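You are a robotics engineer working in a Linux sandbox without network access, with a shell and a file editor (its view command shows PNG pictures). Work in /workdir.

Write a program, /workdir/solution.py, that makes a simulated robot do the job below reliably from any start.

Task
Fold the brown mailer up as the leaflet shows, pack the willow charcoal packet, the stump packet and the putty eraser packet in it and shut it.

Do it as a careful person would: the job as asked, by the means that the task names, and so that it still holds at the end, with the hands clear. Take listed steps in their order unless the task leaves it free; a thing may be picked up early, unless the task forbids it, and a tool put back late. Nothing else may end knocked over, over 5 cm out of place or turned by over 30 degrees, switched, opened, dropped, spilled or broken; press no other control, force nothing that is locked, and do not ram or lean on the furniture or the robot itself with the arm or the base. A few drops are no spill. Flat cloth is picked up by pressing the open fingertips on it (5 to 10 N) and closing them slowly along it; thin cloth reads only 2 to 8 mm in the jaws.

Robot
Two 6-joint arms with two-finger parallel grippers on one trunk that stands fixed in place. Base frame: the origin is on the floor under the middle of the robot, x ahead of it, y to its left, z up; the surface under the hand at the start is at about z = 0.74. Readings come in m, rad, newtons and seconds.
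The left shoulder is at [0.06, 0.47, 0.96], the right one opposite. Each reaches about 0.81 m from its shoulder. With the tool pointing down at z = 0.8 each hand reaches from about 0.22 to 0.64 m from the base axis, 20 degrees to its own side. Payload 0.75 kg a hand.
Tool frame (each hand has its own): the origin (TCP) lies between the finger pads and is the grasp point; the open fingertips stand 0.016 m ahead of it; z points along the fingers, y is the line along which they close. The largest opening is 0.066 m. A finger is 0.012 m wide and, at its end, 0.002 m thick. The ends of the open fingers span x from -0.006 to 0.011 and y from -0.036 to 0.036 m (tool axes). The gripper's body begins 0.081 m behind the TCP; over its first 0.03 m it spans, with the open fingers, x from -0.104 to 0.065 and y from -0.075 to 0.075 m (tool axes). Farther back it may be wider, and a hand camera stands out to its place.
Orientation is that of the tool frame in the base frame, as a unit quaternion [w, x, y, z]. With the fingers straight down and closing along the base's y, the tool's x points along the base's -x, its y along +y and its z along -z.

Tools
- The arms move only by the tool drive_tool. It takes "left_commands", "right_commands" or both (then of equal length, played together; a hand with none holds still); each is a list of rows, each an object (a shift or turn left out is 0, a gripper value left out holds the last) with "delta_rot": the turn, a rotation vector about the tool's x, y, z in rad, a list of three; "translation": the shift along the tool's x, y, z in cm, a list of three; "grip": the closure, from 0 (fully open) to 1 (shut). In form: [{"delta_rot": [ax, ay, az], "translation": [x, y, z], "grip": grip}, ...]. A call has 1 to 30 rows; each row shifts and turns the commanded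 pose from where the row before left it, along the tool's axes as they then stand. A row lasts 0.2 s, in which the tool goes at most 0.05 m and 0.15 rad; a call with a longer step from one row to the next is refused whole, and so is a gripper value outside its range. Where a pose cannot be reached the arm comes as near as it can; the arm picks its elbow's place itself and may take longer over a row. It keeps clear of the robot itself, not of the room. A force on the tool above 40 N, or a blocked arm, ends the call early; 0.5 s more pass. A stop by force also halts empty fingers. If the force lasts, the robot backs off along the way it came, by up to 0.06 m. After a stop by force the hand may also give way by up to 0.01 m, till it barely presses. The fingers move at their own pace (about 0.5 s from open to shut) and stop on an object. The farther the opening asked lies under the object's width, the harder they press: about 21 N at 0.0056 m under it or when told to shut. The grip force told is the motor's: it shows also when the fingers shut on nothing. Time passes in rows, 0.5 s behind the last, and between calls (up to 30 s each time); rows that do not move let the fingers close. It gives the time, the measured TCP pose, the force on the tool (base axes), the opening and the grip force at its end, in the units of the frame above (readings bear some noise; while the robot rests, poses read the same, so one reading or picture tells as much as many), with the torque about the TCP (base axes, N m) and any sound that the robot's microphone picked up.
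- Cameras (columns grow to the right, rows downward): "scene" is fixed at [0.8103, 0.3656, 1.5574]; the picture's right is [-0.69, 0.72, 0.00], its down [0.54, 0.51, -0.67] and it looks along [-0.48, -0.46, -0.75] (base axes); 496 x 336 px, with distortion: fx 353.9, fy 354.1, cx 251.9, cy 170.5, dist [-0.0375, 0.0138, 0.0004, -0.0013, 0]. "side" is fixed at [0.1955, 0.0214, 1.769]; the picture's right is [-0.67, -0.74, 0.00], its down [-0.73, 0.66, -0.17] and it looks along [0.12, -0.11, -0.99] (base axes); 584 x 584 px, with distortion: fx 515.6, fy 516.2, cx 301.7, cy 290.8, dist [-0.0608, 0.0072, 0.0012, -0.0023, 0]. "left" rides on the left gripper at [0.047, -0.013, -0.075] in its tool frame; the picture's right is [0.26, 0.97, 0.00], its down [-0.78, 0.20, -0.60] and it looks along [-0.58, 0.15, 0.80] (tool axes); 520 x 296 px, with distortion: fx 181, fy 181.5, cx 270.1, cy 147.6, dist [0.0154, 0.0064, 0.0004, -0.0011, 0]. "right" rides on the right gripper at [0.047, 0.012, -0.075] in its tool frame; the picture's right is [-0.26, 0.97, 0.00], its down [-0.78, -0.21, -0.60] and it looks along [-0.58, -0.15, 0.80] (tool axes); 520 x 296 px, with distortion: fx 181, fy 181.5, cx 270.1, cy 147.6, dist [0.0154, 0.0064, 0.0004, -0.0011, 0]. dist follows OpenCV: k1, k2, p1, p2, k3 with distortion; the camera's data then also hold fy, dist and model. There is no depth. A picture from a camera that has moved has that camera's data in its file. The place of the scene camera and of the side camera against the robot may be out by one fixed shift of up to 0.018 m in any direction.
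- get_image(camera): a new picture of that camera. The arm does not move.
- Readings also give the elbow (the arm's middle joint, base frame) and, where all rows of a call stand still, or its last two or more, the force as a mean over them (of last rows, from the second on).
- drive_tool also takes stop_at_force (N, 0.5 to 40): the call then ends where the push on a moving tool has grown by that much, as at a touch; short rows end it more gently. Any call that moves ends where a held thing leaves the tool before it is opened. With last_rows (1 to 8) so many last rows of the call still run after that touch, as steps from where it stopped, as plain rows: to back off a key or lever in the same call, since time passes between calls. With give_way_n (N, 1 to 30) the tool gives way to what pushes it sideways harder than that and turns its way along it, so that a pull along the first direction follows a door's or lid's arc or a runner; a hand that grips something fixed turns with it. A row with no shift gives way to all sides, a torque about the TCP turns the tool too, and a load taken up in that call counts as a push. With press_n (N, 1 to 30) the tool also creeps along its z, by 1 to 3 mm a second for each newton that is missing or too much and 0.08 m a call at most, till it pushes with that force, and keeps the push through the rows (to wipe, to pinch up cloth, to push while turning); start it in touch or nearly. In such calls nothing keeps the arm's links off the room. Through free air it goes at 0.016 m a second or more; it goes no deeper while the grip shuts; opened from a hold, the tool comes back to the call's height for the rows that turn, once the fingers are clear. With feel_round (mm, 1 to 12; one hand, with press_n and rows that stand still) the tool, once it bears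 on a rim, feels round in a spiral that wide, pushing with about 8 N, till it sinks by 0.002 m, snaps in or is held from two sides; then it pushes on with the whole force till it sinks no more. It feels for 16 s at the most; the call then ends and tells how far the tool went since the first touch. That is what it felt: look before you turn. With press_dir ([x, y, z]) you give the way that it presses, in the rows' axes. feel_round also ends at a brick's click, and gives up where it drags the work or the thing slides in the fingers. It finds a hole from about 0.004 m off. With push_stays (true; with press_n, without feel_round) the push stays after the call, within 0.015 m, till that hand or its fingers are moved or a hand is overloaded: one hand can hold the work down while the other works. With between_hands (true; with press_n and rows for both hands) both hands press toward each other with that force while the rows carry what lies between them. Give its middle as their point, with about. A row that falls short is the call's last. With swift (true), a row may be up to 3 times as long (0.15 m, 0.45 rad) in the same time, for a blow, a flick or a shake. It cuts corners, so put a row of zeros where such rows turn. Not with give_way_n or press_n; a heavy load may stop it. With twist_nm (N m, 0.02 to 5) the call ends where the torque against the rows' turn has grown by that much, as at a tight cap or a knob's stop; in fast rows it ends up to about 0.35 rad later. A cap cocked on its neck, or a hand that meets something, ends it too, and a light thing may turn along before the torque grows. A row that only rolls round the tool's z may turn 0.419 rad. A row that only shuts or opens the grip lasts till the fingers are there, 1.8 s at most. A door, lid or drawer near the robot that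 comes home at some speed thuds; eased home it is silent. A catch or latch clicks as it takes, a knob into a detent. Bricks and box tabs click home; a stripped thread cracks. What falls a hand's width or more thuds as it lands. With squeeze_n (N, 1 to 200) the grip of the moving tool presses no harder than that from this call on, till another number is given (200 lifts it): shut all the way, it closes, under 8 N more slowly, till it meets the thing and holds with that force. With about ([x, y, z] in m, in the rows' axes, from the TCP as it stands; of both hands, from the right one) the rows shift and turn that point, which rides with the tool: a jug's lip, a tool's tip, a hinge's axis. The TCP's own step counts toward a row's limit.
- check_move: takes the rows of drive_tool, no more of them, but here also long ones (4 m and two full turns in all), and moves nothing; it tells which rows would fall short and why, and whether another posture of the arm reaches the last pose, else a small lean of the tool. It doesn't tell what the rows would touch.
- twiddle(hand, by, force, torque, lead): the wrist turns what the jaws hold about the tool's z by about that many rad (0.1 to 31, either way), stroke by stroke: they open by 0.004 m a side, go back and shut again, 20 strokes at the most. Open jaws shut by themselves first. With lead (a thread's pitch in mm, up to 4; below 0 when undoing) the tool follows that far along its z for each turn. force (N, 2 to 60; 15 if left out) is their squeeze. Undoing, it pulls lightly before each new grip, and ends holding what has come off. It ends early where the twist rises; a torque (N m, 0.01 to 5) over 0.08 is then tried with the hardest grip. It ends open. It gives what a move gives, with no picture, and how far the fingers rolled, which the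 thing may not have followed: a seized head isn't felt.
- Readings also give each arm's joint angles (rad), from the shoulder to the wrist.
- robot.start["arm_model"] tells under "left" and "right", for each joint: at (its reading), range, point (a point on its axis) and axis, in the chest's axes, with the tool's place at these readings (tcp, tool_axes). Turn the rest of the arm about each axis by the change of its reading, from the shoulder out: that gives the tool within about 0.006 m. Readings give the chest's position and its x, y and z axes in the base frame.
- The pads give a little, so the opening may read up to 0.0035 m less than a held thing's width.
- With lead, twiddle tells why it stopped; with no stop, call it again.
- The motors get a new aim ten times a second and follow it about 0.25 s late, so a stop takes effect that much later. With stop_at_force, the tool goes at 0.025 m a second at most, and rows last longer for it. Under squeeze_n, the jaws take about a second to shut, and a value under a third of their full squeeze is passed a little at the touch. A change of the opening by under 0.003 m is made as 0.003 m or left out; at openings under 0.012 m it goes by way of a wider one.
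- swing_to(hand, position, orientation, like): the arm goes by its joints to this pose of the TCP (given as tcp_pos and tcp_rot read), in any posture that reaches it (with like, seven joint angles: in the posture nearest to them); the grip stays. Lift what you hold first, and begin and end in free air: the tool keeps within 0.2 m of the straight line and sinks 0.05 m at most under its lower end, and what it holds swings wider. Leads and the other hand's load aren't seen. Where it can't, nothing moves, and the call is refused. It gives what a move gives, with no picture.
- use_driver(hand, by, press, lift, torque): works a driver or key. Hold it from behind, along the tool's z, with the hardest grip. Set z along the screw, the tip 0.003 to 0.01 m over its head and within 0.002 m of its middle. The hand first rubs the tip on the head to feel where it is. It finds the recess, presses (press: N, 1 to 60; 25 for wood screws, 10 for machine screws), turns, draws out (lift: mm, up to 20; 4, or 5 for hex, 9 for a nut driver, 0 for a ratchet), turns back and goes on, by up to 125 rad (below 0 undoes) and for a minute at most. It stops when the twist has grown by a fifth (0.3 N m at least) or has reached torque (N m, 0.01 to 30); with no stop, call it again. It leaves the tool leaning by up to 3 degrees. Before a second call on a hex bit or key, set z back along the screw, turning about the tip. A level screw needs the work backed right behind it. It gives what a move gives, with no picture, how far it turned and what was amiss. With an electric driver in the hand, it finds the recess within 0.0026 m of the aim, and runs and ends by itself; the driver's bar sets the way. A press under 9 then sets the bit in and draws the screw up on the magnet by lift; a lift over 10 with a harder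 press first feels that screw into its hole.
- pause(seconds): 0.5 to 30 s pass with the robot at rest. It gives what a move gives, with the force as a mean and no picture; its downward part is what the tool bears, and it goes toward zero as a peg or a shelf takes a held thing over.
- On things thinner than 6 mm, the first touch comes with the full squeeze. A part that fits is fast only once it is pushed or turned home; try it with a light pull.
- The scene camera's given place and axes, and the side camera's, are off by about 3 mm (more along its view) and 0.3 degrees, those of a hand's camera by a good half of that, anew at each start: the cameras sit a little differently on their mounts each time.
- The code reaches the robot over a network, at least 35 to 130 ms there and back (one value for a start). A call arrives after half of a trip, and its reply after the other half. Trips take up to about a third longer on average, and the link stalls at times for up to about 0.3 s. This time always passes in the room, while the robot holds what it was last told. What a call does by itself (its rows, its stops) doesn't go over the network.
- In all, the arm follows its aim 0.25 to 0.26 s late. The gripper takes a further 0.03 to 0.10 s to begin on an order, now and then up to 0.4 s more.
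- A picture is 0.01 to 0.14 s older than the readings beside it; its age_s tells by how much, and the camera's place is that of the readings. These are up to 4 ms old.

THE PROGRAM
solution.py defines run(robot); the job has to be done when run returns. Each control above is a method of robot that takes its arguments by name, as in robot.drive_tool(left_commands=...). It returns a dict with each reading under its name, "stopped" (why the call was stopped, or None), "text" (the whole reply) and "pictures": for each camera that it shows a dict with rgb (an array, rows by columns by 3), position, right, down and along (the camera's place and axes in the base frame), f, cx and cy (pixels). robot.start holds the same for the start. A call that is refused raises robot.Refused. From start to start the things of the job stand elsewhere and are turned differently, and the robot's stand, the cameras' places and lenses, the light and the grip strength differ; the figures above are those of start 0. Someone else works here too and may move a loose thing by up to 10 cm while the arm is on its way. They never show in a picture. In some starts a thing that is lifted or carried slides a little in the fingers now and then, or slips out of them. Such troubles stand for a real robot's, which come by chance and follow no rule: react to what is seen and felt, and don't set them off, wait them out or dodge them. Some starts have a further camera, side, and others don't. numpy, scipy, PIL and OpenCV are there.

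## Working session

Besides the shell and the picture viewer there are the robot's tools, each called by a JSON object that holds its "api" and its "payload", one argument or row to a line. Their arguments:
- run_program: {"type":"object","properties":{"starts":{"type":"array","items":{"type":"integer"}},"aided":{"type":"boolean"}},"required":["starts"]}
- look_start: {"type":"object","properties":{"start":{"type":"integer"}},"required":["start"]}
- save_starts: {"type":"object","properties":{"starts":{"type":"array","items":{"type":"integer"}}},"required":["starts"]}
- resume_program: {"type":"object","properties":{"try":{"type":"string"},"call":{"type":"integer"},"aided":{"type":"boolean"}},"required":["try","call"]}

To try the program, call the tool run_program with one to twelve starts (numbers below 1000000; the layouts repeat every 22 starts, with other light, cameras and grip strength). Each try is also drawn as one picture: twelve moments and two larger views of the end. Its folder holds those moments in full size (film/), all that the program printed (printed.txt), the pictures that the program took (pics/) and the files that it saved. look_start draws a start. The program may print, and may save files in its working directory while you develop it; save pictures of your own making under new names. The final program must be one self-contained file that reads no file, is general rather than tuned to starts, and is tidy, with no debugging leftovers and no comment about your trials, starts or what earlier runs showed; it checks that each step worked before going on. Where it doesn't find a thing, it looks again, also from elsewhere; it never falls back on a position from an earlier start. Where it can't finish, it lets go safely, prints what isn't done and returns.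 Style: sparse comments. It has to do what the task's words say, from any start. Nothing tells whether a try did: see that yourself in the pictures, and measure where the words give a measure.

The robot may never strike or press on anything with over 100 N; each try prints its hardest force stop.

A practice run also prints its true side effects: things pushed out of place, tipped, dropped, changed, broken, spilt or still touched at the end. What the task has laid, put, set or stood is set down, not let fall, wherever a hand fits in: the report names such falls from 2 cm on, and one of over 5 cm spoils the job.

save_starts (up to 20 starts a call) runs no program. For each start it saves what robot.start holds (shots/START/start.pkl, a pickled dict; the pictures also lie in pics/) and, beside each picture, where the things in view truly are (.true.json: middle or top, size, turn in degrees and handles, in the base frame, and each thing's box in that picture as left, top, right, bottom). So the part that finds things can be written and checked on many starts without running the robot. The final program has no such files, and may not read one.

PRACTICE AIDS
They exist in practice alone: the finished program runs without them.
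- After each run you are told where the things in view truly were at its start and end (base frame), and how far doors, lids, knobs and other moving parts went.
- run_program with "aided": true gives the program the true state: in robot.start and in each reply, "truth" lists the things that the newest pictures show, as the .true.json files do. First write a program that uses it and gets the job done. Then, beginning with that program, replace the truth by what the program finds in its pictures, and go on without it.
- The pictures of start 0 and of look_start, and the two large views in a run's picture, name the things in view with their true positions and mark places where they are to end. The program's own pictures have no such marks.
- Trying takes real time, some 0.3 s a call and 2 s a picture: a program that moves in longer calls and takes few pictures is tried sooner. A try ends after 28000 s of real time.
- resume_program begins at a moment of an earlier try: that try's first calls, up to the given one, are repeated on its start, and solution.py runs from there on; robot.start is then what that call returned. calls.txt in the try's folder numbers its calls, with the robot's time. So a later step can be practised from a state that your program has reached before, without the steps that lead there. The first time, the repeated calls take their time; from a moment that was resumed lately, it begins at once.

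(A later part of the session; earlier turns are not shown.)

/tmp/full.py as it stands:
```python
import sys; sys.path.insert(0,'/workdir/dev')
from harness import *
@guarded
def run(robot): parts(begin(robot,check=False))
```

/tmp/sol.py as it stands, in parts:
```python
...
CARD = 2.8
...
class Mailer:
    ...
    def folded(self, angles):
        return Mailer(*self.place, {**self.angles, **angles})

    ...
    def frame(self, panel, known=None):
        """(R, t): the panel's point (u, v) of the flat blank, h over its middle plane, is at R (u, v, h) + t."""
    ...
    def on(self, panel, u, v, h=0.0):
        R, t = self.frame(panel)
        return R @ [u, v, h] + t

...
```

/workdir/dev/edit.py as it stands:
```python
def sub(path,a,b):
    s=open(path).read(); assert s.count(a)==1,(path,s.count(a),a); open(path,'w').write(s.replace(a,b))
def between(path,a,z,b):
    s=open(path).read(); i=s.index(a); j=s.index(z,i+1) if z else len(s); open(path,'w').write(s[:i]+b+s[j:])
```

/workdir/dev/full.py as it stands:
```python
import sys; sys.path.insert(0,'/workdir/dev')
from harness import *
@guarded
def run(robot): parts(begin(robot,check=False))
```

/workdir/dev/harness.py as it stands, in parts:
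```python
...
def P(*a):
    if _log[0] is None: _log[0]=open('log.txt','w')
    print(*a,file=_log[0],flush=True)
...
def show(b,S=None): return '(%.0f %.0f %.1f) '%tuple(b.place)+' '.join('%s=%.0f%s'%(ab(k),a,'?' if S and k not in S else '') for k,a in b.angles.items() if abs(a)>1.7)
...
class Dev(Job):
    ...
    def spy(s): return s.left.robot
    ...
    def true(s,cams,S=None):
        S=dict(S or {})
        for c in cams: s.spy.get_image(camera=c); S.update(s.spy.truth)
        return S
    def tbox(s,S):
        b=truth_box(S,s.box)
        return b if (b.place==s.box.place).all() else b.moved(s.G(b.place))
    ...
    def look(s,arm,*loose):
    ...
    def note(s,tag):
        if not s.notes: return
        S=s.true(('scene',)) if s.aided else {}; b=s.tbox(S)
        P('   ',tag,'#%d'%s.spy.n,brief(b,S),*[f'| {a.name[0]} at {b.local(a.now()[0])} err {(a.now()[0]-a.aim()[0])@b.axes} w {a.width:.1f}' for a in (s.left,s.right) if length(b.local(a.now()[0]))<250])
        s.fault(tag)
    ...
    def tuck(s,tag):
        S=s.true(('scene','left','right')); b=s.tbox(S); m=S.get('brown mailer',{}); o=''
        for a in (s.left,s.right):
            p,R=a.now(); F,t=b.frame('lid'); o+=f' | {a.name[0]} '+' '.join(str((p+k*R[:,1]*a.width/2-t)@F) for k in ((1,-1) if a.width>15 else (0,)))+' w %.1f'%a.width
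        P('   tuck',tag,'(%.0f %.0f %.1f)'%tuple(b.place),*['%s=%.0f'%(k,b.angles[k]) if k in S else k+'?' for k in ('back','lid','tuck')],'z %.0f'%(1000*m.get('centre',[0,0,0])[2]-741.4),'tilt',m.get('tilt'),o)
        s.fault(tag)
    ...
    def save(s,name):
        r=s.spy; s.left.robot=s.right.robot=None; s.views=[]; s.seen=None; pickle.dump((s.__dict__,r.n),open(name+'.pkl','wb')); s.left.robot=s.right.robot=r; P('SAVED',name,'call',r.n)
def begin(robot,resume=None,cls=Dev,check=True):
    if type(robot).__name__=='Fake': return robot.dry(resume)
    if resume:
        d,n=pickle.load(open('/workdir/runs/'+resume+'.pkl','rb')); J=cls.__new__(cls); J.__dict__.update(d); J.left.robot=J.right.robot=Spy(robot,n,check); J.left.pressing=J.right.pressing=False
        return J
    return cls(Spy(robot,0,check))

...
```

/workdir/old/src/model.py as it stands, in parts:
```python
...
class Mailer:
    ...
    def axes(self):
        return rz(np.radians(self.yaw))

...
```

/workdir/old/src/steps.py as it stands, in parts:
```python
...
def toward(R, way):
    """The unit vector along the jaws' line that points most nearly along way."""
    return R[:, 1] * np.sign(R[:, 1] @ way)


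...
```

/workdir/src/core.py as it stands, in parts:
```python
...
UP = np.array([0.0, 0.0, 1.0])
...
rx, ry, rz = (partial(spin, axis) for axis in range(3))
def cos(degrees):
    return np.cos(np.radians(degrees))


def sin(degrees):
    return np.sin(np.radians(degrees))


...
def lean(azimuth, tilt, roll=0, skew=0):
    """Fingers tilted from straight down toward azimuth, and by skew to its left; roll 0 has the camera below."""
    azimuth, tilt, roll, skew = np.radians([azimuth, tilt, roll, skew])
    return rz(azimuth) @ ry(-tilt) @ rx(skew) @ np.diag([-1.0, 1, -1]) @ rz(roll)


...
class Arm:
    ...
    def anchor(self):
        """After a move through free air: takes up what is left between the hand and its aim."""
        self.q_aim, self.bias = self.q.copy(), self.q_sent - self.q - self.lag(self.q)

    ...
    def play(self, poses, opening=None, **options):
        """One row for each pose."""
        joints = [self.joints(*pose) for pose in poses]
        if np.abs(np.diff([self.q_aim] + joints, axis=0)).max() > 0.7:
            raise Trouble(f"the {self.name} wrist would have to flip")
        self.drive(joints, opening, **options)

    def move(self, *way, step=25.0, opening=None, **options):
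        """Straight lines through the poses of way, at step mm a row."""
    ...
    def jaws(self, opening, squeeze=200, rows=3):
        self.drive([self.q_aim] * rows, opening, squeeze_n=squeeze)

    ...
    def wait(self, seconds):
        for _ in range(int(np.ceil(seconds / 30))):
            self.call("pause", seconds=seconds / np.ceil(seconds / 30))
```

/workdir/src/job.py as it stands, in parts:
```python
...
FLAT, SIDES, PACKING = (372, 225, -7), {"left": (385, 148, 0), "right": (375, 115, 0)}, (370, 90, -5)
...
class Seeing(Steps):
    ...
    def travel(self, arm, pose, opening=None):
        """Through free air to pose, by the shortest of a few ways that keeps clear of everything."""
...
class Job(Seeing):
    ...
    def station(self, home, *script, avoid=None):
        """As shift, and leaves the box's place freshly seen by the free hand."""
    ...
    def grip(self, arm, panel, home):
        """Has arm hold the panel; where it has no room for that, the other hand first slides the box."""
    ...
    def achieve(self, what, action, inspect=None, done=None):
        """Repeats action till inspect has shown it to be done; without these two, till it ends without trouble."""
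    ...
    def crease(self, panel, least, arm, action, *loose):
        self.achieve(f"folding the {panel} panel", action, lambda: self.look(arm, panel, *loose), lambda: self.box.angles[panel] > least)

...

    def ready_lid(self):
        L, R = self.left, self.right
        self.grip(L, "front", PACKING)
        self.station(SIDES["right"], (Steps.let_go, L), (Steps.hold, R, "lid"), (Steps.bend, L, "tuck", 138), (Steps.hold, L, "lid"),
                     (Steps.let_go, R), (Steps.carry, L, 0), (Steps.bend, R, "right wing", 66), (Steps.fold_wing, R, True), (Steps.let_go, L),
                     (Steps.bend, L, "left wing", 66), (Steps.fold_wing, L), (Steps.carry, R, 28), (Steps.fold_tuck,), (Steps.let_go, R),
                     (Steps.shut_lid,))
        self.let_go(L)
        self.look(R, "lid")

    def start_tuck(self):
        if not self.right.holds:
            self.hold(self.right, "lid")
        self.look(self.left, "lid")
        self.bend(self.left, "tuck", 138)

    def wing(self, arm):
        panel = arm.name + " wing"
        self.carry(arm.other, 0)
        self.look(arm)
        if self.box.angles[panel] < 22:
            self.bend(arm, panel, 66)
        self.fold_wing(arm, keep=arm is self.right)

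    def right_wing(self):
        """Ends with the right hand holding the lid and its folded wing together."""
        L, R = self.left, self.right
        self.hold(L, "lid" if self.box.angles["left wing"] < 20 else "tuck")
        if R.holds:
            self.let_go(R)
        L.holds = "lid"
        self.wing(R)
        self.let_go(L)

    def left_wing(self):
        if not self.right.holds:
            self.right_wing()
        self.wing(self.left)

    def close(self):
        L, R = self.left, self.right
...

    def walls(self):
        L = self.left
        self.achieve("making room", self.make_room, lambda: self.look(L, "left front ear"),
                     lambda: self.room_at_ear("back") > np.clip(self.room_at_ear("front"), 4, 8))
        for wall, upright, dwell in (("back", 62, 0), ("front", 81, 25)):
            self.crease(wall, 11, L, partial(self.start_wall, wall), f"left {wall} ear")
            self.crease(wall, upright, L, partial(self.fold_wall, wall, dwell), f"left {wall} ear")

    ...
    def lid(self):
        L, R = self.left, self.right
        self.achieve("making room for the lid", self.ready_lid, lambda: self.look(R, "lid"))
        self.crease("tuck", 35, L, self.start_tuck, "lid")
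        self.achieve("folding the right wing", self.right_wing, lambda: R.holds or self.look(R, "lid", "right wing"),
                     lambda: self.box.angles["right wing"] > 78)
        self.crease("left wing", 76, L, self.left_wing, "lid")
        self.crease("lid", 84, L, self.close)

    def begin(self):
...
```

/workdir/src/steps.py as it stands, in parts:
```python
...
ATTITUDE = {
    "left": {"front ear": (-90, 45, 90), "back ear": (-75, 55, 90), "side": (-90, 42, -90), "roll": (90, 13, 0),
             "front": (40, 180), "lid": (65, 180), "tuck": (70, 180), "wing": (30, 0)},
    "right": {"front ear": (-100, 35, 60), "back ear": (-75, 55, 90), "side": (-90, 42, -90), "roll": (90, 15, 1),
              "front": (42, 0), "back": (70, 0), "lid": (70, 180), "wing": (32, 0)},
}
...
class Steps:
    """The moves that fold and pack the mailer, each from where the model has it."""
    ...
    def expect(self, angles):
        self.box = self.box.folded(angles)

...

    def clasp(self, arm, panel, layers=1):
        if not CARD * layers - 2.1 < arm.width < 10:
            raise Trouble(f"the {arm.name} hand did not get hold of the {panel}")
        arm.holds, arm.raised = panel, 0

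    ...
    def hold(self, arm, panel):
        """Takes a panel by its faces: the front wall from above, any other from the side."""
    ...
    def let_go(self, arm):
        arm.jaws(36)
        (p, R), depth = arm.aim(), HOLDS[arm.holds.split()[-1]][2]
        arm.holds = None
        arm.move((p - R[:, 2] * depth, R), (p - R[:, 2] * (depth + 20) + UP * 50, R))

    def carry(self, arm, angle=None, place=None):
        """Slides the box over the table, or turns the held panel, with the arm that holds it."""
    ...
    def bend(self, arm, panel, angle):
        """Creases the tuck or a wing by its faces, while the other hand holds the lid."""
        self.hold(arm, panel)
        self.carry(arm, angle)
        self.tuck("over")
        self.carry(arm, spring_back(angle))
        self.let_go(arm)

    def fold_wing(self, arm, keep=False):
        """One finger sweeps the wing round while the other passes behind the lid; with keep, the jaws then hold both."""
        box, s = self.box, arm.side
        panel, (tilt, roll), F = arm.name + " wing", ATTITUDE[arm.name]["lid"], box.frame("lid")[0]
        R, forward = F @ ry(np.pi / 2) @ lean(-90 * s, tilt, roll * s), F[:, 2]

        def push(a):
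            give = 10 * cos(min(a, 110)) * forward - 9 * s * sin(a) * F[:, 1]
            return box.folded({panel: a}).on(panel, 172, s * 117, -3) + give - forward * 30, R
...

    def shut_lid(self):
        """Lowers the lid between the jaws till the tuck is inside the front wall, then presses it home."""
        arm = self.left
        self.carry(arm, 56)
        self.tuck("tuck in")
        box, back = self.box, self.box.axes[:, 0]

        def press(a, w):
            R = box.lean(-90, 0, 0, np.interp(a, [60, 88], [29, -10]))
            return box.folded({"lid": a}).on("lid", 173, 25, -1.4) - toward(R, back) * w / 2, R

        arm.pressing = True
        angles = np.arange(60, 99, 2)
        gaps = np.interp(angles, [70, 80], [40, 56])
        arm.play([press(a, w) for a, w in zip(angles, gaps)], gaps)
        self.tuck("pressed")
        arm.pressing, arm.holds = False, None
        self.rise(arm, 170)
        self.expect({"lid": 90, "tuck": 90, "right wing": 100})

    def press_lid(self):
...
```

```bash
cd /workdir && for s in 69 72 74; do echo "== $s"; sed -n '/SAVED packets/,$p' runs/093_start$s/log.txt | cut -c1-235; done
```

```text
== 69
SAVED packets call 487
station [375.7  94.9  -7.9] 8.70
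look r #492 t986 (375 96 -7.8) lid=-40 ag 0.84 | z -0 tilt 0 err [ 0.  -0.5  0. ] 
look l #500 t1004 (377 98 -7.7) lid=-42 ag 0.73 | z -0 tilt 0 err [ 0.5  1.3 -0.2] 
   tuck over (378 96 -7.7) back=89 lid=-40 tuck=135 z 1 tilt 0  | l [185.9  40.9  28.3] w 1.8 | r [168.2 -49.3   0.7] w 1.8
look l #516 t1036 (379 97 -7.7) tuck=69 lid=-42 ag 0.73 | z -0 tilt 0 err [0.5 0.7 0.1] tuck+3
look r #529 t1065 (380 98 -8.0) ag 0.82 | z 2 tilt 2 err [1.3 0.8 0.2] 
   tuck over (382 96 -8.8) back? lid=-3 tuck=66 z 2 tilt 2  | l [174.5  49.4   6.7] w 1.8 | r [162.6 -90.2  34.9] w 1.8
   tuck wing 130 (381 98 -7.6) back=91 lid=-4 tuck=66 z 3 tilt 3  | l [176.   48.6   3.5] w 1.8 | r [171.4 -49.2 -26.8] [167.7 -48.7  33.1] w 60.0
look l #555 t1109 (385 100 -9.1) ag 0.65 | z 3 tilt 3 err [ 2.5 -1.  -0.5] lid+5 tuck-3 Rinner-3
   tuck over (385 102 -8.9) back? lid=-4 tuck=66 z 3 tilt 2  | l [161.6  90.5  34.3] w 1.8 | r [166.7 -44.2   9.1] w 6.2
   tuck wing 130 (386 101 -10.4) back=91 lid=-4 tuck=66 z 2 tilt 2  | l [170.3  49.6  30.5] [174.6  51.1 -29.4] w 60.0 | r [166.6 -44.    4.7] w 6.2
    wing #576 (387 100 -10.9) lid=-4 tuck=66 Lwing=150 Rwing=172 | l at [ 59.   44.7 121.7] err [ 4.   2.3 -0.2] w 60.0 | r at [ 48.9 -43.9 115.7] err [ 3.9 -1.5 -6.2] w 6.2
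look l #580 t1178 (388 99 -10.8) Lwing=88 lid=-1 ag 0.79 | z 2 tilt 1 err [ 1.3 -1.2 -0.2] lid+3 tuck-4 Rinner-3
look l #585 t1184 (386 99 -10.3) lid=27 tuck=64 ag 0.75 | z 3 tilt 2 err [ 2.3 -1.4  0.2] lid+4 Rinner-3
   tuck caged (385 100 -12.1) back=91 lid=24 tuck=133 z 2 tilt 1  | l [168.3  22.4  -1.9] [186.   21.2  34.9] w 40.8 | r [165.7 -43.3   2.3] w 6.0
FAULT ('lid panel', 'caged')
TROUBLE #593 folding the lid panel | Trouble('injected') ['close:445', 'fold_tuck:390', 'tuck:130', 'fault:137']
located 2 0.60 0.23
located 3 0.55 0.22
look l #610 t1221 (379 91 -19.0) lid=7 ag 0.72 | z -0 tilt 0 err [ 0.3 -0.8  0.2] tuck+28 Rinner-3
located 2 0.66 0.21 0.88
look l #617 t1231 (379 91 -18.8) lid=7 tuck=76 ag 0.66 | z -0 tilt 0 err [ 0.1 -1.1  0.4] Rwing+3 Rinner-3
look r #626 t1252 (384 91 -20.7) ag 0.83 | z 1 tilt 1 err [1.3 1.7 0.1] 
   tuck wing 130 (384 90 -20.3) back=90 lid=-0 tuck=74 z 2 tilt 2  | l [227.8  39.4  43.1] w 1.8 | r [171.9 -46.2 -29.5] [172.2 -46.1  30.5] w 60.0
  call 634 ['stopped in row 13 (right hand): the held thing left the tool; the commanded pose is now the measured one']
TROUBLE #638 folding the lid panel | Trouble('the right arm cannot reach [390.  44. 854.]') ['close:443', 'carry:180', 'move:251', 'play:238', 'joints:183']
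   state (385 91 -22.5) front=90 back=90 tuck=73 Lfe=89? Lbe=89? Lwing=90 Louter=90? Ltop=94? Linner=85? Rfe=90 Rbe=90 Rwing=172 Router=90 Rtop=91 Rinner=88 | l [-42.9 150.  231.6] w 35.8 | r [ 48.5 -42.  120.7] w 6.2
located 2 0.74 0.22
look l #651 t1298 (391 89 -20.7) lid=-1 ag 0.74 | z -0 tilt 0 err [ 1.  -1.2  0.2] Rwing+4 Rinner-3
look l #655 t1303 (391 90 -20.4) lid=-1 tuck=69 ag 0.71 | z -0 tilt 0 err [ 0.6 -0.7  0.5] tuck-4 Rwing+4 Rinner-3
look r #664 t1323 (393 91 -21.4) ag 0.82 | z -0 tilt 0 err [ 1.   1.6 -0.2] 
   tuck wing 130 (392 90 -21.3) back=90 lid=0 tuck=69 z -0 tilt 0  | l [228.6  39.   37.5] w 1.8 | r [171.2 -44.5 -28.7] [171.9 -44.9  31.3] w 60.0
TROUBLE #675 folding the lid panel | Trouble('the right arm cannot reach [399.  44. 854.]') ['close:443', 'carry:180', 'move:251', 'play:238', 'joints:183']
   state (393 90 -21.1) front=90 back=90 tuck=69 Lfe=89? Lbe=89? Lwing=90 Louter=90? Ltop=94? Linner=85? Rfe=90 Rbe=90 Rwing=172 Router=90 Rtop=91 Rinner=88 | l [-26.3 151.  243.4] w 35.8 | r [ 47.9 -39.  121.7] w 8.0
located 2 0.71 0.21
look l #688 t1362 (400 89 -19.0) lid=-1 ag 0.71 | z -0 tilt 0 err [ 0.7 -0.9  0.3] Rwing+4 Rinner-3
look l #692 t1367 (400 90 -18.8) lid=-0 tuck=65 ag 0.72 | z -0 tilt 0 err [ 0.6 -0.4  0.4] tuck-4 Rwing+5 Rinner-3
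look r #701 t1387 (400 90 -19.5) ag 0.84 | z -0 tilt 0 err [ 0.8  0.2 -0.4] tuck-4
   tuck wing 130 (399 90 -19.2) back=90 lid=-1 tuck=66 z -0 tilt 0  | l [230.3  38.6  36.6] w 1.8 | r [173.2 -46.2 -29. ] [172.3 -45.9  31. ] w 60.0
look l #716 t1414 (402 91 -20.2) lid=26 tuck=68 ag 0.81 | z 2 tilt 1 err [ 0.3 -0.4  0.6] Rinner-3
   tuck caged (405 90 -23.3) back=91 lid=25 tuck=132 z -0 tilt 0  | l [169.6  26.2  -2. ] [187.   24.   32.7] w 38.8 | r [172.6 -41.1   2.5] w 6.4
   tuck tuck in (405 90 -25.2) back=91 lid=54 tuck=131 z -0 tilt 0  | l [172.   26.   -2.6] [188.   22.9  32.4] w 38.6 | r [ 216.3 -152.4 -106.2] [ 232.9 -155.9  -74. ] w 36.4
   tuck pressed (401 93 -22.2) back=91 lid=92 tuck=88 z -0 tilt 0  | l [169.3  23.2  -2. ] [223.5  21.1 -14.1] w 55.6 | r [ 133.  -155.9 -146.6] [ 166.  -157.7 -131.4] w 36.4
look l #738 t1440 (401 93 -22.0) lid=99 ag 0.79 | z -0 tilt 0 err [ 0.1 -0.2  0.3] lid+7 Rwing-3 Rinner-3
SAVED lid call 739
FINISHED t1440
== 72
SAVED packets call 493
station [381.2  93.3  -7.8] 15.44
look r #498 t957 (381 93 -7.4) lid=-39 ag 0.79 | z -0 tilt 0 err [ 0.8 -0.7 -0.2] Ltop+4 Linner-4
look l #506 t975 (381 95 -7.3) lid=-41 ag 0.74 | z 1 tilt 0 err [ 0.7  0.6 -0.2] 
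   tuck over (386 92 -7.8) back=90 lid=-38 tuck=136 z 2 tilt 2  | l [183.9  39.3  28.7] w 1.9 | r [170.9 -47.4  -2.1] w 1.9
look l #522 t1006 (386 94 -7.9) tuck=52 lid=-42 ag 0.65 | z -0 tilt 0 err [ 0.8  0.6 -0. ] tuck-16
look r #535 t1033 (389 92 -8.8) ag 0.75 | z 1 tilt 1 err [ 1.4  0.2 -0.7] tuck-13 Ltop+4 Linner-4
   tuck over (389 93 -8.4) back? lid=-1 tuck=68 z 1 tilt 1  | l [175.2  49.    2. ] w 1.9 | r [167.6 -91.   32.7] w 1.9
   tuck wing 130 (393 94 -7.5) back? lid=-2 tuck=68 z 2 tilt 1  | l [176.2  49.5   4.4] w 1.9 | r [171.5 -50.9 -22.6] [169.7 -49.7  37.2] w 59.8
look l #561 t1075 (395 97 -9.9) ag 0.78 | z 2 tilt 1 err [ 1.8 -0.3 -0.1] lid+3 tuck-13
   tuck over (392 98 -10.0) back? lid=-3 tuck=69 z 2 tilt 1  | l [163.   91.2  31.9] w 1.9 | r [169.1 -44.    6. ] w 6.2
   tuck wing 130 (397 97 -11.1) back=91 lid=-3 tuck=69 z 1 tilt 1  | l [171.9  49.5  30.8] [174.4  50.7 -29. ] w 59.8 | r [168.3 -44.    3.4] w 6.2
FAULT ('left wing', 'wing 130')
TROUBLE #579 folding the left wing panel | Trouble('injected') ['left_wing:434', 'wing:419', 'fold_wing:357', 'tuck:130', 'fault:137']
located 2 0.83 0.72 0.25
look l #593 t1128 (394 92 -14.8) Lwing=72 lid=-12 ag 0.83 | z -0 tilt 0 err [ 1.  -0.3 -0.1] tuck-5
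look r #602 t1150 (394 92 -15.5) ag 0.59 | z 2 tilt 2 err [ 2.9 -0.4 -0.1] lid+5 tuck-7 Lwing-6 Ltop+4 Linner-4 Rwing+4
   tuck wing 130 (390 92 -14.6) back=90 lid=-6 tuck=67 z 3 tilt 2  | l [232.9  39.1  42.4] w 1.9 | r [174.8 -45.8 -29.9] [168.7 -45.   29.9] w 60.1
look l #617 t1181 (397 92 -15.4) ag 0.71 | z 3 tilt 2 err [ 2.1 -1.5 -0.2] lid+5 tuck-6
   tuck wing 130 (398 92 -16.3) back=90 lid=-4 tuck=66 z 2 tilt 2  | l [170.3  49.3  32.4] [174.8  50.6 -27.2] w 59.8 | r [169.2 -41.5   5. ] w 7.1
    wing #627 (400 92 -17.0) lid=-4 tuck=66 Lwing=149 Rwing=172 | l at [ 58.4  44.1 121.6] err [ 3.8  2.1 -0.3] w 59.8 | r at [ 50.5 -41.3 118. ] err [ 5.4  0.8 -3.9] w 7.1
look l #631 t1235 (401 92 -17.3) Lwing=88 lid=-2 ag 0.85 | z 2 tilt 1 err [ 1.6 -0.7 -0.4] tuck-5
look l #636 t1240 (400 92 -17.8) lid=28 tuck=65 ag 0.78 | z 2 tilt 1 err [ 1.5 -1.1  0.2] 
   tuck caged (400 92 -20.1) back=91 lid=27 tuck=130 z -0 tilt 0  | l [168.6  21.8  -0.8] [188.   20.1  34.8] w 40.6 | r [165.7 -40.8   2.7] w 6.8
   tuck tuck in (400 93 -20.0) back=91 lid=53 tuck=128 z -0 tilt 0  | l [172.2  20.7  -1.8] [190.1  19.3  34.2] w 40.3 | r [ 219.7 -152.8 -100.4] [ 234.7 -155.5  -68.1] w 35.7
   tuck pressed (397 96 -18.2) back=91 lid=92 tuck=88 z -0 tilt 0  | l [170.3  20.3  -2.7] [224.4  19.6 -15. ] w 55.5 | r [ 134.8 -156.2 -144.1] [ 166.7 -158.  -128.2] w 35.7
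look l #658 t1265 (396 96 -18.0) lid=95 ag 0.84 | z -0 tilt 0 err [-0.   0.3  0.5] Ltop+4 Linner-4 Rwing-3
SAVED lid call 659
FINISHED t1265
== 74
SAVED packets call 446
station [378.2  90.7  -0.3] 10.25
look r #451 t870 (377 92 0.1) lid=-40 ag 0.84 | z -0 tilt 0 err [-1.1  0.3  0. ] 
look l #459 t888 (380 92 -0.3) lid=-40 ag 0.77 | z -0 tilt 0 err [ 1.5 -0.2 -0.1] 
   tuck over (378 93 -0.1) back=90 lid=-39 tuck=137 z -0 tilt 0  | l [186.8  38.9  26.7] w 2.0 | r [170.6 -47.4   0.6] w 2.0
look l #475 t918 (380 92 -0.2) tuck=72 lid=-42 ag 0.71 | z 1 tilt 0 err [ 1.5 -0.9 -0. ] tuck+4
look r #487 t945 (377 96 -1.0) ag 0.84 | z 1 tilt 0 err [-0.3  0.1 -0.2] 
   tuck over (377 96 -1.6) back? lid=-2 tuck=68 z 1 tilt 1  | l [172.6  49.    2. ] w 2.2 | r [165.1 -90.1  31.2] w 2.0
   tuck wing 130 (381 97 -0.3) back? lid=-3 tuck=68 z 2 tilt 1  | l [173.5  49.3   3.9] w 2.2 | r [173.6 -49.6 -23.6] [170.4 -49.1  36.4] w 60.1
look l #513 t988 (383 99 -2.5) ag 0.73 | z 2 tilt 1 err [ 2.5 -1.6 -0.1] lid+3
   tuck over (381 100 -1.7) back? lid=-2 tuck=68 z 1 tilt 1  | l [163.7  90.7  29.3] w 2.0 | r [170.4 -44.8   5.1] w 6.5
   tuck wing 130 (384 100 -3.3) back? lid=-2 tuck=68 z 1 tilt 0  | l [169.   48.4  32.4] [172.1  49.5 -27.6] w 60.1 | r [169.4 -44.3   4.5] w 6.3
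    wing #534 (384 100 -3.4) lid=-2 tuck=68 Lwing=150 Rwing=172 | l at [ 58.2  42.8 120.2] err [ 1.3  1.4 -1.7] w 60.1 | r at [ 49.8 -44.4 119.1] err [ 5.9 -0.6 -2.8] w 6.3
look l #538 t1056 (386 98 -3.3) Lwing=88 lid=-1 ag 0.81 | z -0 tilt 0 err [ 1.7 -2.2  0.4] tuck-4
look l #543 t1061 (385 99 -4.0) lid=27 tuck=69 ag 0.76 | z 1 tilt 1 err [ 2.4 -1.9  0.1] 
   tuck caged (386 101 -6.5) back=91 lid=25 tuck=134 z 1 tilt 1  | l [169.5  23.6  -1.8] [186.8  22.1  33. ] w 38.9 | r [170.4 -45.1   1.7] w 6.1
   tuck tuck in (386 100 -6.9) back=91 lid=53 tuck=132 z -0 tilt 0  | l [170.6  23.   -2.3] [187.3  21.3  32.8] w 38.9 | r [ 216.9 -154.6 -103.6] [ 232.3 -158.   -71. ] w 36.2
   tuck pressed (382 102 -5.9) back=91 lid=92 tuck=88 z -0 tilt 0  | l [167.1  22.6  -2.7] [221.2  20.7 -14.6] w 55.4 | r [ 128.5 -156.5 -144.9] [ 161.  -159.3 -129.1] w 36.2
look l #565 t1085 (383 100 -5.8) lid=100 ag 0.77 | z -0 tilt 0 err [ 1.5 -1.8  0.2] lid+8 Rwing-3
SAVED lid call 566
FINISHED t1085
```

```bash
cd /workdir && cat > solution.py <<'E'
import sys; sys.path.insert(0,'/workdir/dev')
from harness import *
@guarded
def run(robot):
    J=begin(robot,'093_start74/packets',check=False); L,R=J.left,J.right
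    J.ready_lid(); J.start_tuck(); J.look(L,'tuck','lid')
    J.wing(L); J.look(L,'left wing','lid','tuck')
    J.save('a')
    J.hold(L,'tuck'); J.tuck('held'); J.let_go(R); L.holds='lid'
    J.look(R); J.bend(R,'right wing',66)
    box,s,arm=J.box,-1,R
    panel,(tilt,roll),F='right wing',ATTITUDE['right']['lid'],box.frame('lid')[0]
    Q,forward=F@ry(np.pi/2)@lean(-90*s,tilt,roll*s),F[:,2]
    def push(a):
        give=10*cos(min(a,110))*forward-9*s*sin(a)*F[:,1]
        return box.folded({panel:a}).on(panel,172,s*117,-3)+give-forward*30,Q
    def read(tag):
        S=J.true(('right','scene','left')); P(tag,'t%.1f'%J.spy.t,{k:S[k]['now'] for k in ('right wing','lid','tuck','left wing') if k in S},'w %.1f'%R.width)
    p=push(0)[0]-forward*25
    J.travel(R,(p-Q[:,2]*60+UP*50,Q),60); R.move((p-Q[:,2]*40,Q),(p,Q)); R.anchor()
    R.move(*[push(a) for a in range(0,71,10)],step=8)
    gaps=np.arange(56,7,-4); heights=np.minimum(gaps-2,(gaps+8)*30/68)
    way=[(box.on('lid',172,s*(77-np.sqrt(36**2-n**2)),n-w/2),Q) for w,n in zip(gaps,heights)]
    def cycle(tag,k,dwell,pinch=False):
        R.move(*[push(a) for a in range(80,131,10)],step=8)
        R.play(way[:k],gaps[:k])
        if pinch: R.jaws(0,rows=2)
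        t0=J.spy.t
        R.wait(dwell); read(tag+' held')
        R.play(way[:k][::-1],gaps[:k][::-1]); R.move(*[push(a) for a in range(130,69,-10)],step=8,opening=60); read(tag+' free')
    cycle('cage24 0',9,0); cycle('cage24 10',9,10); cycle('cage24 40',9,40)
    cycle('pinch 0',13,0,True); cycle('cage24 40',9,40); cycle('pinch 3',13,3,True); cycle('pinch 8',13,8,True); cycle('pinch 20',13,20,True)
E
python3 dev/dry.py 8 2>&1 | tail -3
```

```text
    s.key=(s.J.doing.replace('folding the ','').replace(' panel',''),'/'.join(f for f,_ in st[2::-1])); travel=st[0][0]=='travel'
                                                                                                               ~~^^^
IndexError: list index out of range
```

{"api": "resume_program", "payload": {
  "try": "093_start74",
  "call": 446,
  "aided": true
}}

```text
start 74: the program ran to its end; ended at 1246 s after 179 calls; force stops 0; side effects: mailer flap is still touched; picture: runs/095_start74/film.png
truly, at the start (base frame, m): brown mailer middle [0.353, 0.026, 0.741], turned -128.0 degrees; willow charcoal packet middle [0.334, -0.309, 0.766], turned 94.0 degrees; brown mailer inside top [0.356, 0.023, 0.743], turned -128.0 degrees; stump packet middle [0.419, -0.303, 0.766], turned 94.0 degrees; putty eraser packet middle [0.504, -0.297, 0.766], turned 94.0 degrees; goods board middle [0.419, -0.303, 0.749], turned 94.0 degrees; brown mailer front wall middle [0.288, 0.077, 0.741], turned to 0.0 degrees (shut 90.0, open 0.0); brown mailer right front ear middle [0.223, -0.008, 0.741], turned to -0.0 degrees (shut 90.0, open 0.0); brown mailer right lid wing middle [0.421, -0.154, 0.741], turned to 0.0 degrees (shut 90.0, open 0.0); brown mailer right outer wall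 middle [0.279, -0.068, 0.741], turned to -0.0 degrees (shut 90.0, open 0.0); brown mailer right back ear middle [0.351, -0.109, 0.741], turned to 0.0 degrees (shut 90.0, open 0.0); brown mailer right inner wall middle [0.236, -0.123, 0.741], turned to -0.0 degrees (shut 90.0, open 0.0); brown mailer left front ear middle [0.355, 0.161, 0.741], turned to -0.0 degrees (shut 90.0, open 0.0); brown mailer right wall top middle [0.257, -0.096, 0.741], turned to -0.0 degrees (shut 90.0, open 0.0); brown mailer back wall middle [0.419, -0.026, 0.741], turned to -0.0 degrees (shut 90.0, open 0.0); brown mailer left outer wall middle [0.427, 0.12, 0.741], turned to -0.0 degrees (shut 90.0, open 0.0)
truly, at the end (base frame, m): brown mailer middle [0.385, 0.093, 0.742], turned -89.0 degrees; willow charcoal packet middle [0.379, 0.1, 0.751], turned 92.0 degrees; brown mailer inside top [0.389, 0.093, 0.743], turned -89.0 degrees; stump packet middle [0.378, 0.095, 0.767], turned 91.0 degrees; putty eraser packet middle [0.378, 0.097, 0.783], turned 91.0 degrees; brown mailer right lid wing middle [0.414, 0.022, 0.855], turned to 103.5 degrees (shut 90.0, open 0.0); brown mailer tuck flap middle [0.412, 0.093, 0.915], turned to 68.6 degrees (shut 90.0, open 0.0); brown mailer left lid wing middle [0.413, 0.17, 0.855], turned to 90.9 degrees (shut 90.0, open 0.0); brown mailer right wall top middle [0.385, 0.008, 0.804], turned to 93.8 degrees (shut 90.0, open 0.0); brown mailer lid middle [0.436, 0.093, 0.855], turned to -2.4 degrees (shut 90.0, open 0.0); brown mailer right back ear middle [0.414, 0.008, 0.771], turned to 89.5 degrees (shut 90.0, open 0.0); brown mailer right outer wall middle [0.386, 0.004, 0.773], turned to 89.6 degrees (shut 90.0, open 0.0); brown mailer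 right inner wall middle [0.385, 0.012, 0.773], turned to 85.5 degrees (shut 90.0, open 0.0); brown mailer right front ear middle [0.357, 0.008, 0.771], turned to 89.5 degrees (shut 90.0, open 0.0); brown mailer left wall top middle [0.384, 0.178, 0.804], turned to 93.6 degrees (shut 90.0, open 0.0); brown mailer back wall middle [0.436, 0.093, 0.773], turned to 90.9 degrees (shut 90.0, open 0.0)
truly, parts that move: brown mailer front wall turns from 90 (shut) to 0 (open) degrees: 0 at the start, -0.1 to 144.6 on the way, 90.4 at the end; brown mailer right front ear turns from 90 (shut) to 0 (open) degrees: -0 at the start, -18.3 to 153.7 on the way, 89.5 at the end; brown mailer right lid wing turns from 90 (shut) to 0 (open) degrees: 0 at the start, -0.4 to 172 on the way, 103.5 at the end; brown mailer right outer wall turns from 90 (shut) to 0 (open) degrees: -0 at the start, -0 to 90.5 on the way, 89.6 at the end; brown mailer right back ear turns from 90 (shut) to 0 (open) degrees: 0 at the start, -9.7 to 157.2 on the way, 89.5 at the end; brown mailer right inner wall turns from 90 (shut) to 0 (open) degrees: -0 at the start, -0.1 to 106.1 on the way, 85.5 at the end; brown mailer left front ear turns from 90 (shut) to 0 (open) degrees: -0 at the start, -22.6 to 152.2 on the way, 89.5 at the end; brown mailer right wall top turns from 90 (shut) to 0 (open) degrees: -0 at the start, -0 to 98.7 on the way, 93.8 at the end
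```

```bash
cd /workdir; cut -c1-230 runs/095_start74/log.txt
```

```text
station [378.2  90.7  -0.3] 10.25
look r #451 t870 (377 92 0.1) lid=-40 ag 0.83 | z -0 tilt 0 err [-1.2  0.1 -0. ] 
look l #459 t888 (380 92 0.0) lid=-40 ag 0.74 | z -0 tilt 0 err [ 1.5 -0.4  0. ] 
   tuck over (377 94 0.3) back=90 lid=-39 tuck=136 z -0 tilt 0  | l [186.9  37.4  26.6] w 2.0 | r [171.1 -48.7   0.7] w 2.0
look l #475 t918 (378 93 0.4) tuck=72 lid=-41 ag 0.74 | z -0 tilt 0 err [ 1.2 -0.3 -0.1] tuck+4
look l #480 t924 (380 90 0.0) ag 0.73 | z 2 tilt 1 err [ 2.7 -2.  -0.2] 
   tuck over (380 88 1.8) back? lid=-2 tuck=68 z 2 tilt 2  | l [165.7  91.7  29.7] w 2.0 | r [174.1 -49.    3.9] w 2.3
   tuck wing 130 (384 90 -0.5) back? lid=-3 tuck=68 z 3 tilt 3  | l [168.9  50.5  33.9] [172.2  51.2 -26.1] w 60.1 | r [176.3 -48.9   6.7] w 2.2
    wing #501 (383 90 -0.7) back=91 lid=-3 tuck=68 Lbe=90 Lwing=152 Ltop=94 Linner=86 Rbe=90 Router=90 Rtop=94 Rinner=86 | l at [ 57.5  43.1 119.7] err [ 2.5  0.9 -2.2] w 60.1 | r at [ 48.6 -48.7 128.8] err [ 3.7 -1.1  7.4] w 2.0
look l #505 t991 (389 84 -0.7) Lwing=92 lid=-0 tuck=68 ag 0.62 | z 5 tilt 5 err [ 6.4 -7.5 -0.7] lid+4
SAVED a call 506
   tuck held (383 89 -0.6) back=91 lid=-2 tuck=68 z 5 tilt 3  | l [230.2  34.4  29.4] w 2.2 | r [179.2 -47.9   3.4] w 2.0
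look r #518 t1010 (382 93 -1.6) ag 0.84 | z 2 tilt 2 err [1.4 1.  0.3] 
   tuck over (380 91 -1.2) back=91 lid=-3 tuck=68 z 2 tilt 1  | l [226.8  32.   26.9] w 2.0 | r [164.3 -89.1  29.8] w 2.0
cage24 0 held t1039.9 {'right wing': 160.5, 'lid': -3.8, 'tuck': 69.5, 'left wing': 90.9} w 24.5
cage24 0 free t1044.4 {'right wing': 85.0, 'lid': -3.8, 'tuck': 69.4, 'left wing': 90.9} w 59.6
cage24 10 held t1059.2 {'right wing': 162.1, 'lid': -3.6, 'tuck': 69.3, 'left wing': 90.9} w 24.7
cage24 10 free t1063.7 {'right wing': 97.0, 'lid': -3.5, 'tuck': 69.2, 'left wing': 90.9} w 59.6
cage24 40 held t1109.1 {'right wing': 163.1, 'lid': -3.2, 'tuck': 69.3, 'left wing': 90.9} w 24.3
cage24 40 free t1113.6 {'right wing': 98.0, 'lid': -3.2, 'tuck': 69.3, 'left wing': 90.9} w 60.1
pinch 0 held t1120.0 {'right wing': 172.0, 'lid': -2.9, 'tuck': 69.1, 'left wing': 90.9} w 7.2
pinch 0 free t1126.2 {'right wing': 101.8, 'lid': -2.9, 'tuck': 69.0, 'left wing': 90.9} w 60.3
cage24 40 held t1171.5 {'right wing': 163.4, 'lid': -2.9, 'tuck': 69.1, 'left wing': 90.9} w 24.5
cage24 40 free t1176.3 {'right wing': 101.8, 'lid': -2.9, 'tuck': 69.2, 'left wing': 90.9} w 59.6
pinch 3 held t1186.1 {'right wing': 172.0, 'lid': -2.7, 'tuck': 69.0, 'left wing': 90.9} w 7.2
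pinch 3 free t1192.8 {'right wing': 103.3, 'lid': -2.8, 'tuck': 69.0, 'left wing': 90.9} w 59.6
pinch 8 held t1207.4 {'right wing': 172.0, 'lid': -2.6, 'tuck': 68.8, 'left wing': 90.9} w 7.2
pinch 8 free t1213.1 {'right wing': 103.5, 'lid': -2.5, 'tuck': 68.8, 'left wing': 90.9} w 60.5
pinch 20 held t1240.0 {'right wing': 172.0, 'lid': -2.3, 'tuck': 68.6, 'left wing': 90.9} w 7.4
pinch 20 free t1245.7 {'right wing': 103.5, 'lid': -2.4, 'tuck': 68.6, 'left wing': 90.9} w 60.5
```

```bash
cd /workdir && python3 - <<'E'
import sys; sys.path.insert(0,'dev')
from edit import *
between('src/steps.py','    def fold_wing(','    def shut_lid(','''    def fold_wing(self, arm):
        """One finger sweeps the wing round while the other passes behind the lid."""
        box, s = self.box, arm.side
        panel, (tilt, roll), F = arm.name + " wing", ATTITUDE[arm.name]["lid"], box.frame("lid")[0]
        R, forward = F @ ry(np.pi / 2) @ lean(-90 * s, tilt, roll * s), F[:, 2]

        def push(a):
            give = 10 * cos(min(a, 110)) * forward - 9 * s * sin(a) * F[:, 1]
            return box.folded({panel: a}).on(panel, 172, s * 117, -3) + give - forward * 30, R

        p = push(0)[0] - forward * 25
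        self.travel(arm, (p - R[:, 2] * 60 + UP * 50, R), 60)
        arm.move((p - R[:, 2] * 40, R), (p, R))
        arm.anchor()
        arm.move(*[push(a) for a in (*range(0, 131, 10), 143)], step=8)
        arm.wait(12)
        self.note("wing")
        p = push(90)[0] + F[:, 1] * s * 40
        arm.move(push(125), push(110), (p, R), (p - R[:, 2] * 40 + UP * 50, R), step=12)
        self.expect({panel: 90})

    def fold_tuck(self):
        """One finger sweeps the tuck over and down, the other comes down behind the lid."""
        arm, box = self.left, self.box
        R = box.lean(-90, 0, 0, box.angles["lid"] - 28)
        back = toward(R, box.axes[:, 0])

        def push(a, opening=60, depth=4):
            return box.folded({"tuck": a}).on("tuck", 257, 25, depth) + back * opening / 2, R

        p = push(box.angles["tuck"], depth=-30)[0]
        self.travel(arm, (p - R[:, 2] * 70, R), 60)
        arm.move((p, R))
        arm.anchor()
        arm.move(push(box.angles["tuck"]), step=8)
        angles = np.linspace(box.angles["tuck"], 125, 11)[1:]
        gaps = np.interp(range(10), [1, 9], [60, 40]).round()
        self.sweep([push(a, w) for a, w in zip(angles, gaps)], gaps)
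        self.expect({"tuck": 125})
        arm.holds, arm.raised = "lid", 0
        self.tuck("caged")

    def sweep(self, poses, gaps): self.left.play(poses, gaps)

''')
between('src/job.py','    def ready_lid(','    def walls(','''    def ready_lid(self):
        L, R = self.left, self.right
        self.grip(L, "front", PACKING)
        self.station(SIDES["right"], (Steps.let_go, L), (Steps.hold, R, "lid"), (Steps.bend, L, "tuck", 138), (Steps.carry, R, 0),
                     (Steps.bend, L, "left wing", 66), (Steps.fold_wing, L), (Steps.hold_tuck,), (Steps.let_go, R),
                     (Steps.bend, R, "right wing", 66), (Steps.fold_wing, R), (Steps.tip_lid,), (Steps.fold_tuck,), (Steps.shut_lid,))
        self.let_go(L)
        self.look(R, "lid")

    def start_tuck(self):
        if not self.right.holds:
            self.hold(self.right, "lid")
        self.look(self.left, "lid")
        self.bend(self.left, "tuck", 138)

    def wing(self, arm):
        panel = arm.name + " wing"
        self.carry(arm.other, 0)
        self.look(arm)
        if self.box.angles[panel] < 22:
            self.bend(arm, panel, 66)
        self.fold_wing(arm)

    def left_wing(self):
        if not self.right.holds:
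            self.hold(self.right, "lid")
        self.wing(self.left)

    def right_wing(self):
        if not self.left.holds:
            self.look(self.left, "lid", "tuck")
            self.hold_tuck()
        if self.right.holds:
            self.let_go(self.right)
        self.wing(self.right)

    def close(self):
        if self.box.angles["lid"] > 62:
            return self.press_lid()
        if self.left.holds:
            self.tip_lid()
        self.look(self.left, "lid", "tuck")
        self.fold_tuck()
        self.shut_lid()

''')
between('src/job.py','''        self.achieve("folding the right wing"''','''        self.crease("lid", 84''','''        self.crease("left wing", 76, L, self.left_wing, "lid")
        self.crease("right wing", 76, R, self.right_wing, "lid")
''')
sub('src/steps.py','''    def fold_wing(self, arm):''','''    def hold_tuck(self):
        """With a wing folded, the lid is held by its tuck."""
        self.hold(self.left, "tuck")
        self.left.holds = "lid"

    def tip_lid(self):
        """Leans the lid forward, so that it stays about upright when let go."""
        self.carry(self.left, 28)
        self.left.wait(5)
        self.tuck("tipped")
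        self.carry(self.left, 8)
        self.let_go(self.left)

    def fold_wing(self, arm):''')
sub('src/steps.py','''    def clasp(self, arm, panel, layers=1):
        if not CARD * layers - 2.1 < arm.width < 10:''','''    def clasp(self, arm, panel):
        if not 0.7 < arm.width < 10:''')
sub('src/plan.py','''    def clasp(self, arm, panel, layers=1):''','''    def clasp(self, arm, panel):''')
E
cat dev/alldry.sh; cp dev/full.py solution.py; python3 dev/dry.py 8,5,13 2>&1 | tail -12
cat > solution.py <<'E'
import sys; sys.path.insert(0,'/workdir/dev')
from harness import *
class X(Dev):
    def sweep(s,poses,gaps):
        s.tuck('touch')
        for i in (0,3,6): s.left.play(poses[i:i+3+(i==6)],gaps[i:i+3+(i==6)]); s.tuck('sweep')
@guarded
def run(robot):
    J=begin(robot,'095_start74/a',cls=X,check=False); L,R=J.left,J.right
    J.crease("right wing", 76, R, J.right_wing, "lid")
    J.save('b')
    J.close(); J.look(L,'lid')
    S=J.true(('scene','left','right')); P(show(J.tbox(S),S))
E
```

```text
cd /workdir; (python3 dev/dry.py 0,1,2,3,4,5,6,7,8,9,10 > /tmp/d1.txt 2>&1 & python3 dev/dry.py 11,12,13,14,15,16,17,18,19,20,21 > /tmp/d2.txt 2>&1; wait); cat /tmp/d1.txt /tmp/d2.txt | sed -E 's/\[ */[/g; s/  +/ /g; s/ ; / /g; s/action\/|at_side\/|achieve\/|<lambda>\///g' | cut -c1-200
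start 8  margins 24 15 21 17 9 12 17 16 14 15 18 17 26 14 14 14 14 14 14 9 time 999
start 5  margins 15 14 16 17 16 13 6 21 15 17 26 14 14 14 14 14 14 9 time 974
    right back ear right_ear/at_side/sweep_ear | room 5 [401. -99. 778.]
start 13  margins 15 14 16 16 15 15 11 14 14 17 26 14 14 14 14 8 8 8 time 996
```

{"api": "resume_program", "payload": {
  "try": "095_start74",
  "call": 506,
  "aided": true
}}

```text
start 74: the program ran to its end; ended at 1085 s after 48 calls; force stops 0; side effects: none; picture: runs/096_start74/film.png
truly, at the start (base frame, m): brown mailer middle [0.353, 0.026, 0.741], turned -128.0 degrees; willow charcoal packet middle [0.334, -0.309, 0.766], turned 94.0 degrees; brown mailer inside top [0.356, 0.023, 0.743], turned -128.0 degrees; stump packet middle [0.419, -0.303, 0.766], turned 94.0 degrees; putty eraser packet middle [0.504, -0.297, 0.766], turned 94.0 degrees; goods board middle [0.419, -0.303, 0.749], turned 94.0 degrees; brown mailer front wall middle [0.288, 0.077, 0.741], turned to 0.0 degrees (shut 90.0, open 0.0); brown mailer right front ear middle [0.223, -0.008, 0.741], turned to -0.0 degrees (shut 90.0, open 0.0); brown mailer right lid wing middle [0.421, -0.154, 0.741], turned to 0.0 degrees (shut 90.0, open 0.0); brown mailer right outer wall middle [0.279, -0.068, 0.741], turned to -0.0 degrees (shut 90.0, open 0.0); brown mailer right back ear middle [0.351, -0.109, 0.741], turned to 0.0 degrees (shut 90.0, open 0.0); brown mailer right inner wall middle [0.236, -0.123, 0.741], turned to -0.0 degrees (shut 90.0, open 0.0); brown mailer left front ear middle [0.355, 0.161, 0.741], turned to -0.0 degrees (shut 90.0, open 0.0); brown mailer right wall top middle [0.257, -0.096, 0.741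], turned to -0.0 degrees (shut 90.0, open 0.0); brown mailer back wall middle [0.419, -0.026, 0.741], turned to -0.0 degrees (shut 90.0, open 0.0); brown mailer left outer wall middle [0.427, 0.12, 0.741], turned to -0.0 degrees (shut 90.0, open 0.0)
truly, at the end (base frame, m): brown mailer middle [0.382, 0.093, 0.741], turned -94.0 degrees; willow charcoal packet middle [0.376, 0.102, 0.751], turned 88.0 degrees; brown mailer inside top [0.386, 0.093, 0.743], turned -94.0 degrees; stump packet middle [0.375, 0.096, 0.767], turned 87.0 degrees; putty eraser packet middle [0.376, 0.097, 0.783], turned 88.0 degrees; brown mailer tuck flap middle [0.395, 0.093, 0.91], turned to 70.1 degrees (shut 90.0, open 0.0); brown mailer right lid wing middle [0.399, 0.014, 0.852], turned to 88.2 degrees (shut 90.0, open 0.0); brown mailer left lid wing middle [0.41, 0.168, 0.852], turned to 91.0 degrees (shut 90.0, open 0.0); brown mailer right wall top middle [0.376, 0.009, 0.804], turned to 93.8 degrees (shut 90.0, open 0.0); brown mailer lid middle [0.427, 0.09, 0.854], turned to 5.5 degrees (shut 90.0, open 0.0); brown mailer left wall top middle [0.388, 0.178, 0.804], turned to 93.6 degrees (shut 90.0, open 0.0); brown mailer right outer wall middle [0.375, 0.005, 0.773], turned to 89.6 degrees (shut 90.0, open 0.0); brown mailer right inner wall middle [0.376, 0.012, 0.773], turned to 85.5 degrees (shut 90.0, open 0.0); brown mailer left outer wall middle [0.388, 0.182, 0.773], turned to 89.6 degrees (shut 90.0, open 0.0); brown mailer left inner wall middle [0.387, 0.175, 0.773], turned to 85.7 degrees (shut 90.0, open 0.0); brown mailer front wall middle [0.33, 0.097, 0.773], turned to 90.4 degrees (shut 90.0, open 0.0)
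truly, parts that move: brown mailer front wall turns from 90 (shut) to 0 (open) degrees: 0 at the start, 0 to 90.5 on the way, 90.4 at the end; brown mailer right front ear turns from 90 (shut) to 0 (open) degrees: -0 at the start, -0 to 89.5 on the way, 89.5 at the end; brown mailer right lid wing turns from 90 (shut) to 0 (open) degrees: 0 at the start, 0 to 148 on the way, 88.2 at the end; brown mailer right outer wall turns from 90 (shut) to 0 (open) degrees: -0 at the start, -0 to 89.6 on the way, 89.6 at the end; brown mailer right back ear turns from 90 (shut) to 0 (open) degrees: 0 at the start, 0 to 0 on the way, 0 at the end; brown mailer right inner wall turns from 90 (shut) to 0 (open) degrees: -0 at the start, -0 to 85.5 on the way, 85.5 at the end; brown mailer left front ear turns from 90 (shut) to 0 (open) degrees: -0 at the start, -0 to -0 on the way, -0 at the end; brown mailer right wall top turns from 90 (shut) to 0 (open) degrees: -0 at the start, -0 to 93.9 on the way, 93.8 at the end
```

```bash
cd /workdir; cut -c1-230 runs/096_start74/log.txt
```

```text
look l #509 t994 (388 85 -0.7) lid=0 tuck=67 ag 0.66 | z 5 tilt 5 err [ 6.2 -6.2 -0.7] lid+5
look r #520 t1015 (378 93 -1.9) ag 0.85 | z 1 tilt 1 err [ 0.1  0.8 -0.1] 
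   tuck over (379 92 -1.8) back=91 lid=-2 tuck=68 z 1 tilt 1  | l [227.1  33.   27.9] w 2.0 | r [163.3 -90.3  32.2] w 2.0
    wing #537 (377 94 -1.6) back=91 lid=-5 tuck=70 Lbe=90 Lwing=91 Ltop=94 Rfe=90 Rwing=148 Router=90 Rtop=94 Rinner=86 | l at [ 29.5  32.9 178.5] err [ 3.7  0.9 -0.9] w 2.0 | r at [ 60.8 -43.8 121.8] err [ 1.5 -0.9 -0.1] w 60.1
look r #541 t1064 (377 95 -1.7) Rwing=90 lid=-2 ag 0.81 | z 2 tilt 2 err [1.  1.8 0.2] tuck-3
SAVED b call 542
   tuck tipped (372 95 -1.7) back=91 lid=26 tuck=71 z -0 tilt 0  | l [224.3  32.7  26.4] w 2.0 | r [ 321.7 -109.7   19.6] [ 295.9 -144.1  -30.6] w 66.1
look l #553 t1084 (380 91 -4.1) lid=6 tuck=68 ag 0.75 | z -0 tilt 0 err [ 2.  -2.2  0.2] 
ENDED Trouble the left arm cannot reach [443. 111. 998.] ['close:441', 'fold_tuck:386', 'travel:48', 'arc:257', 'joints:183']
```

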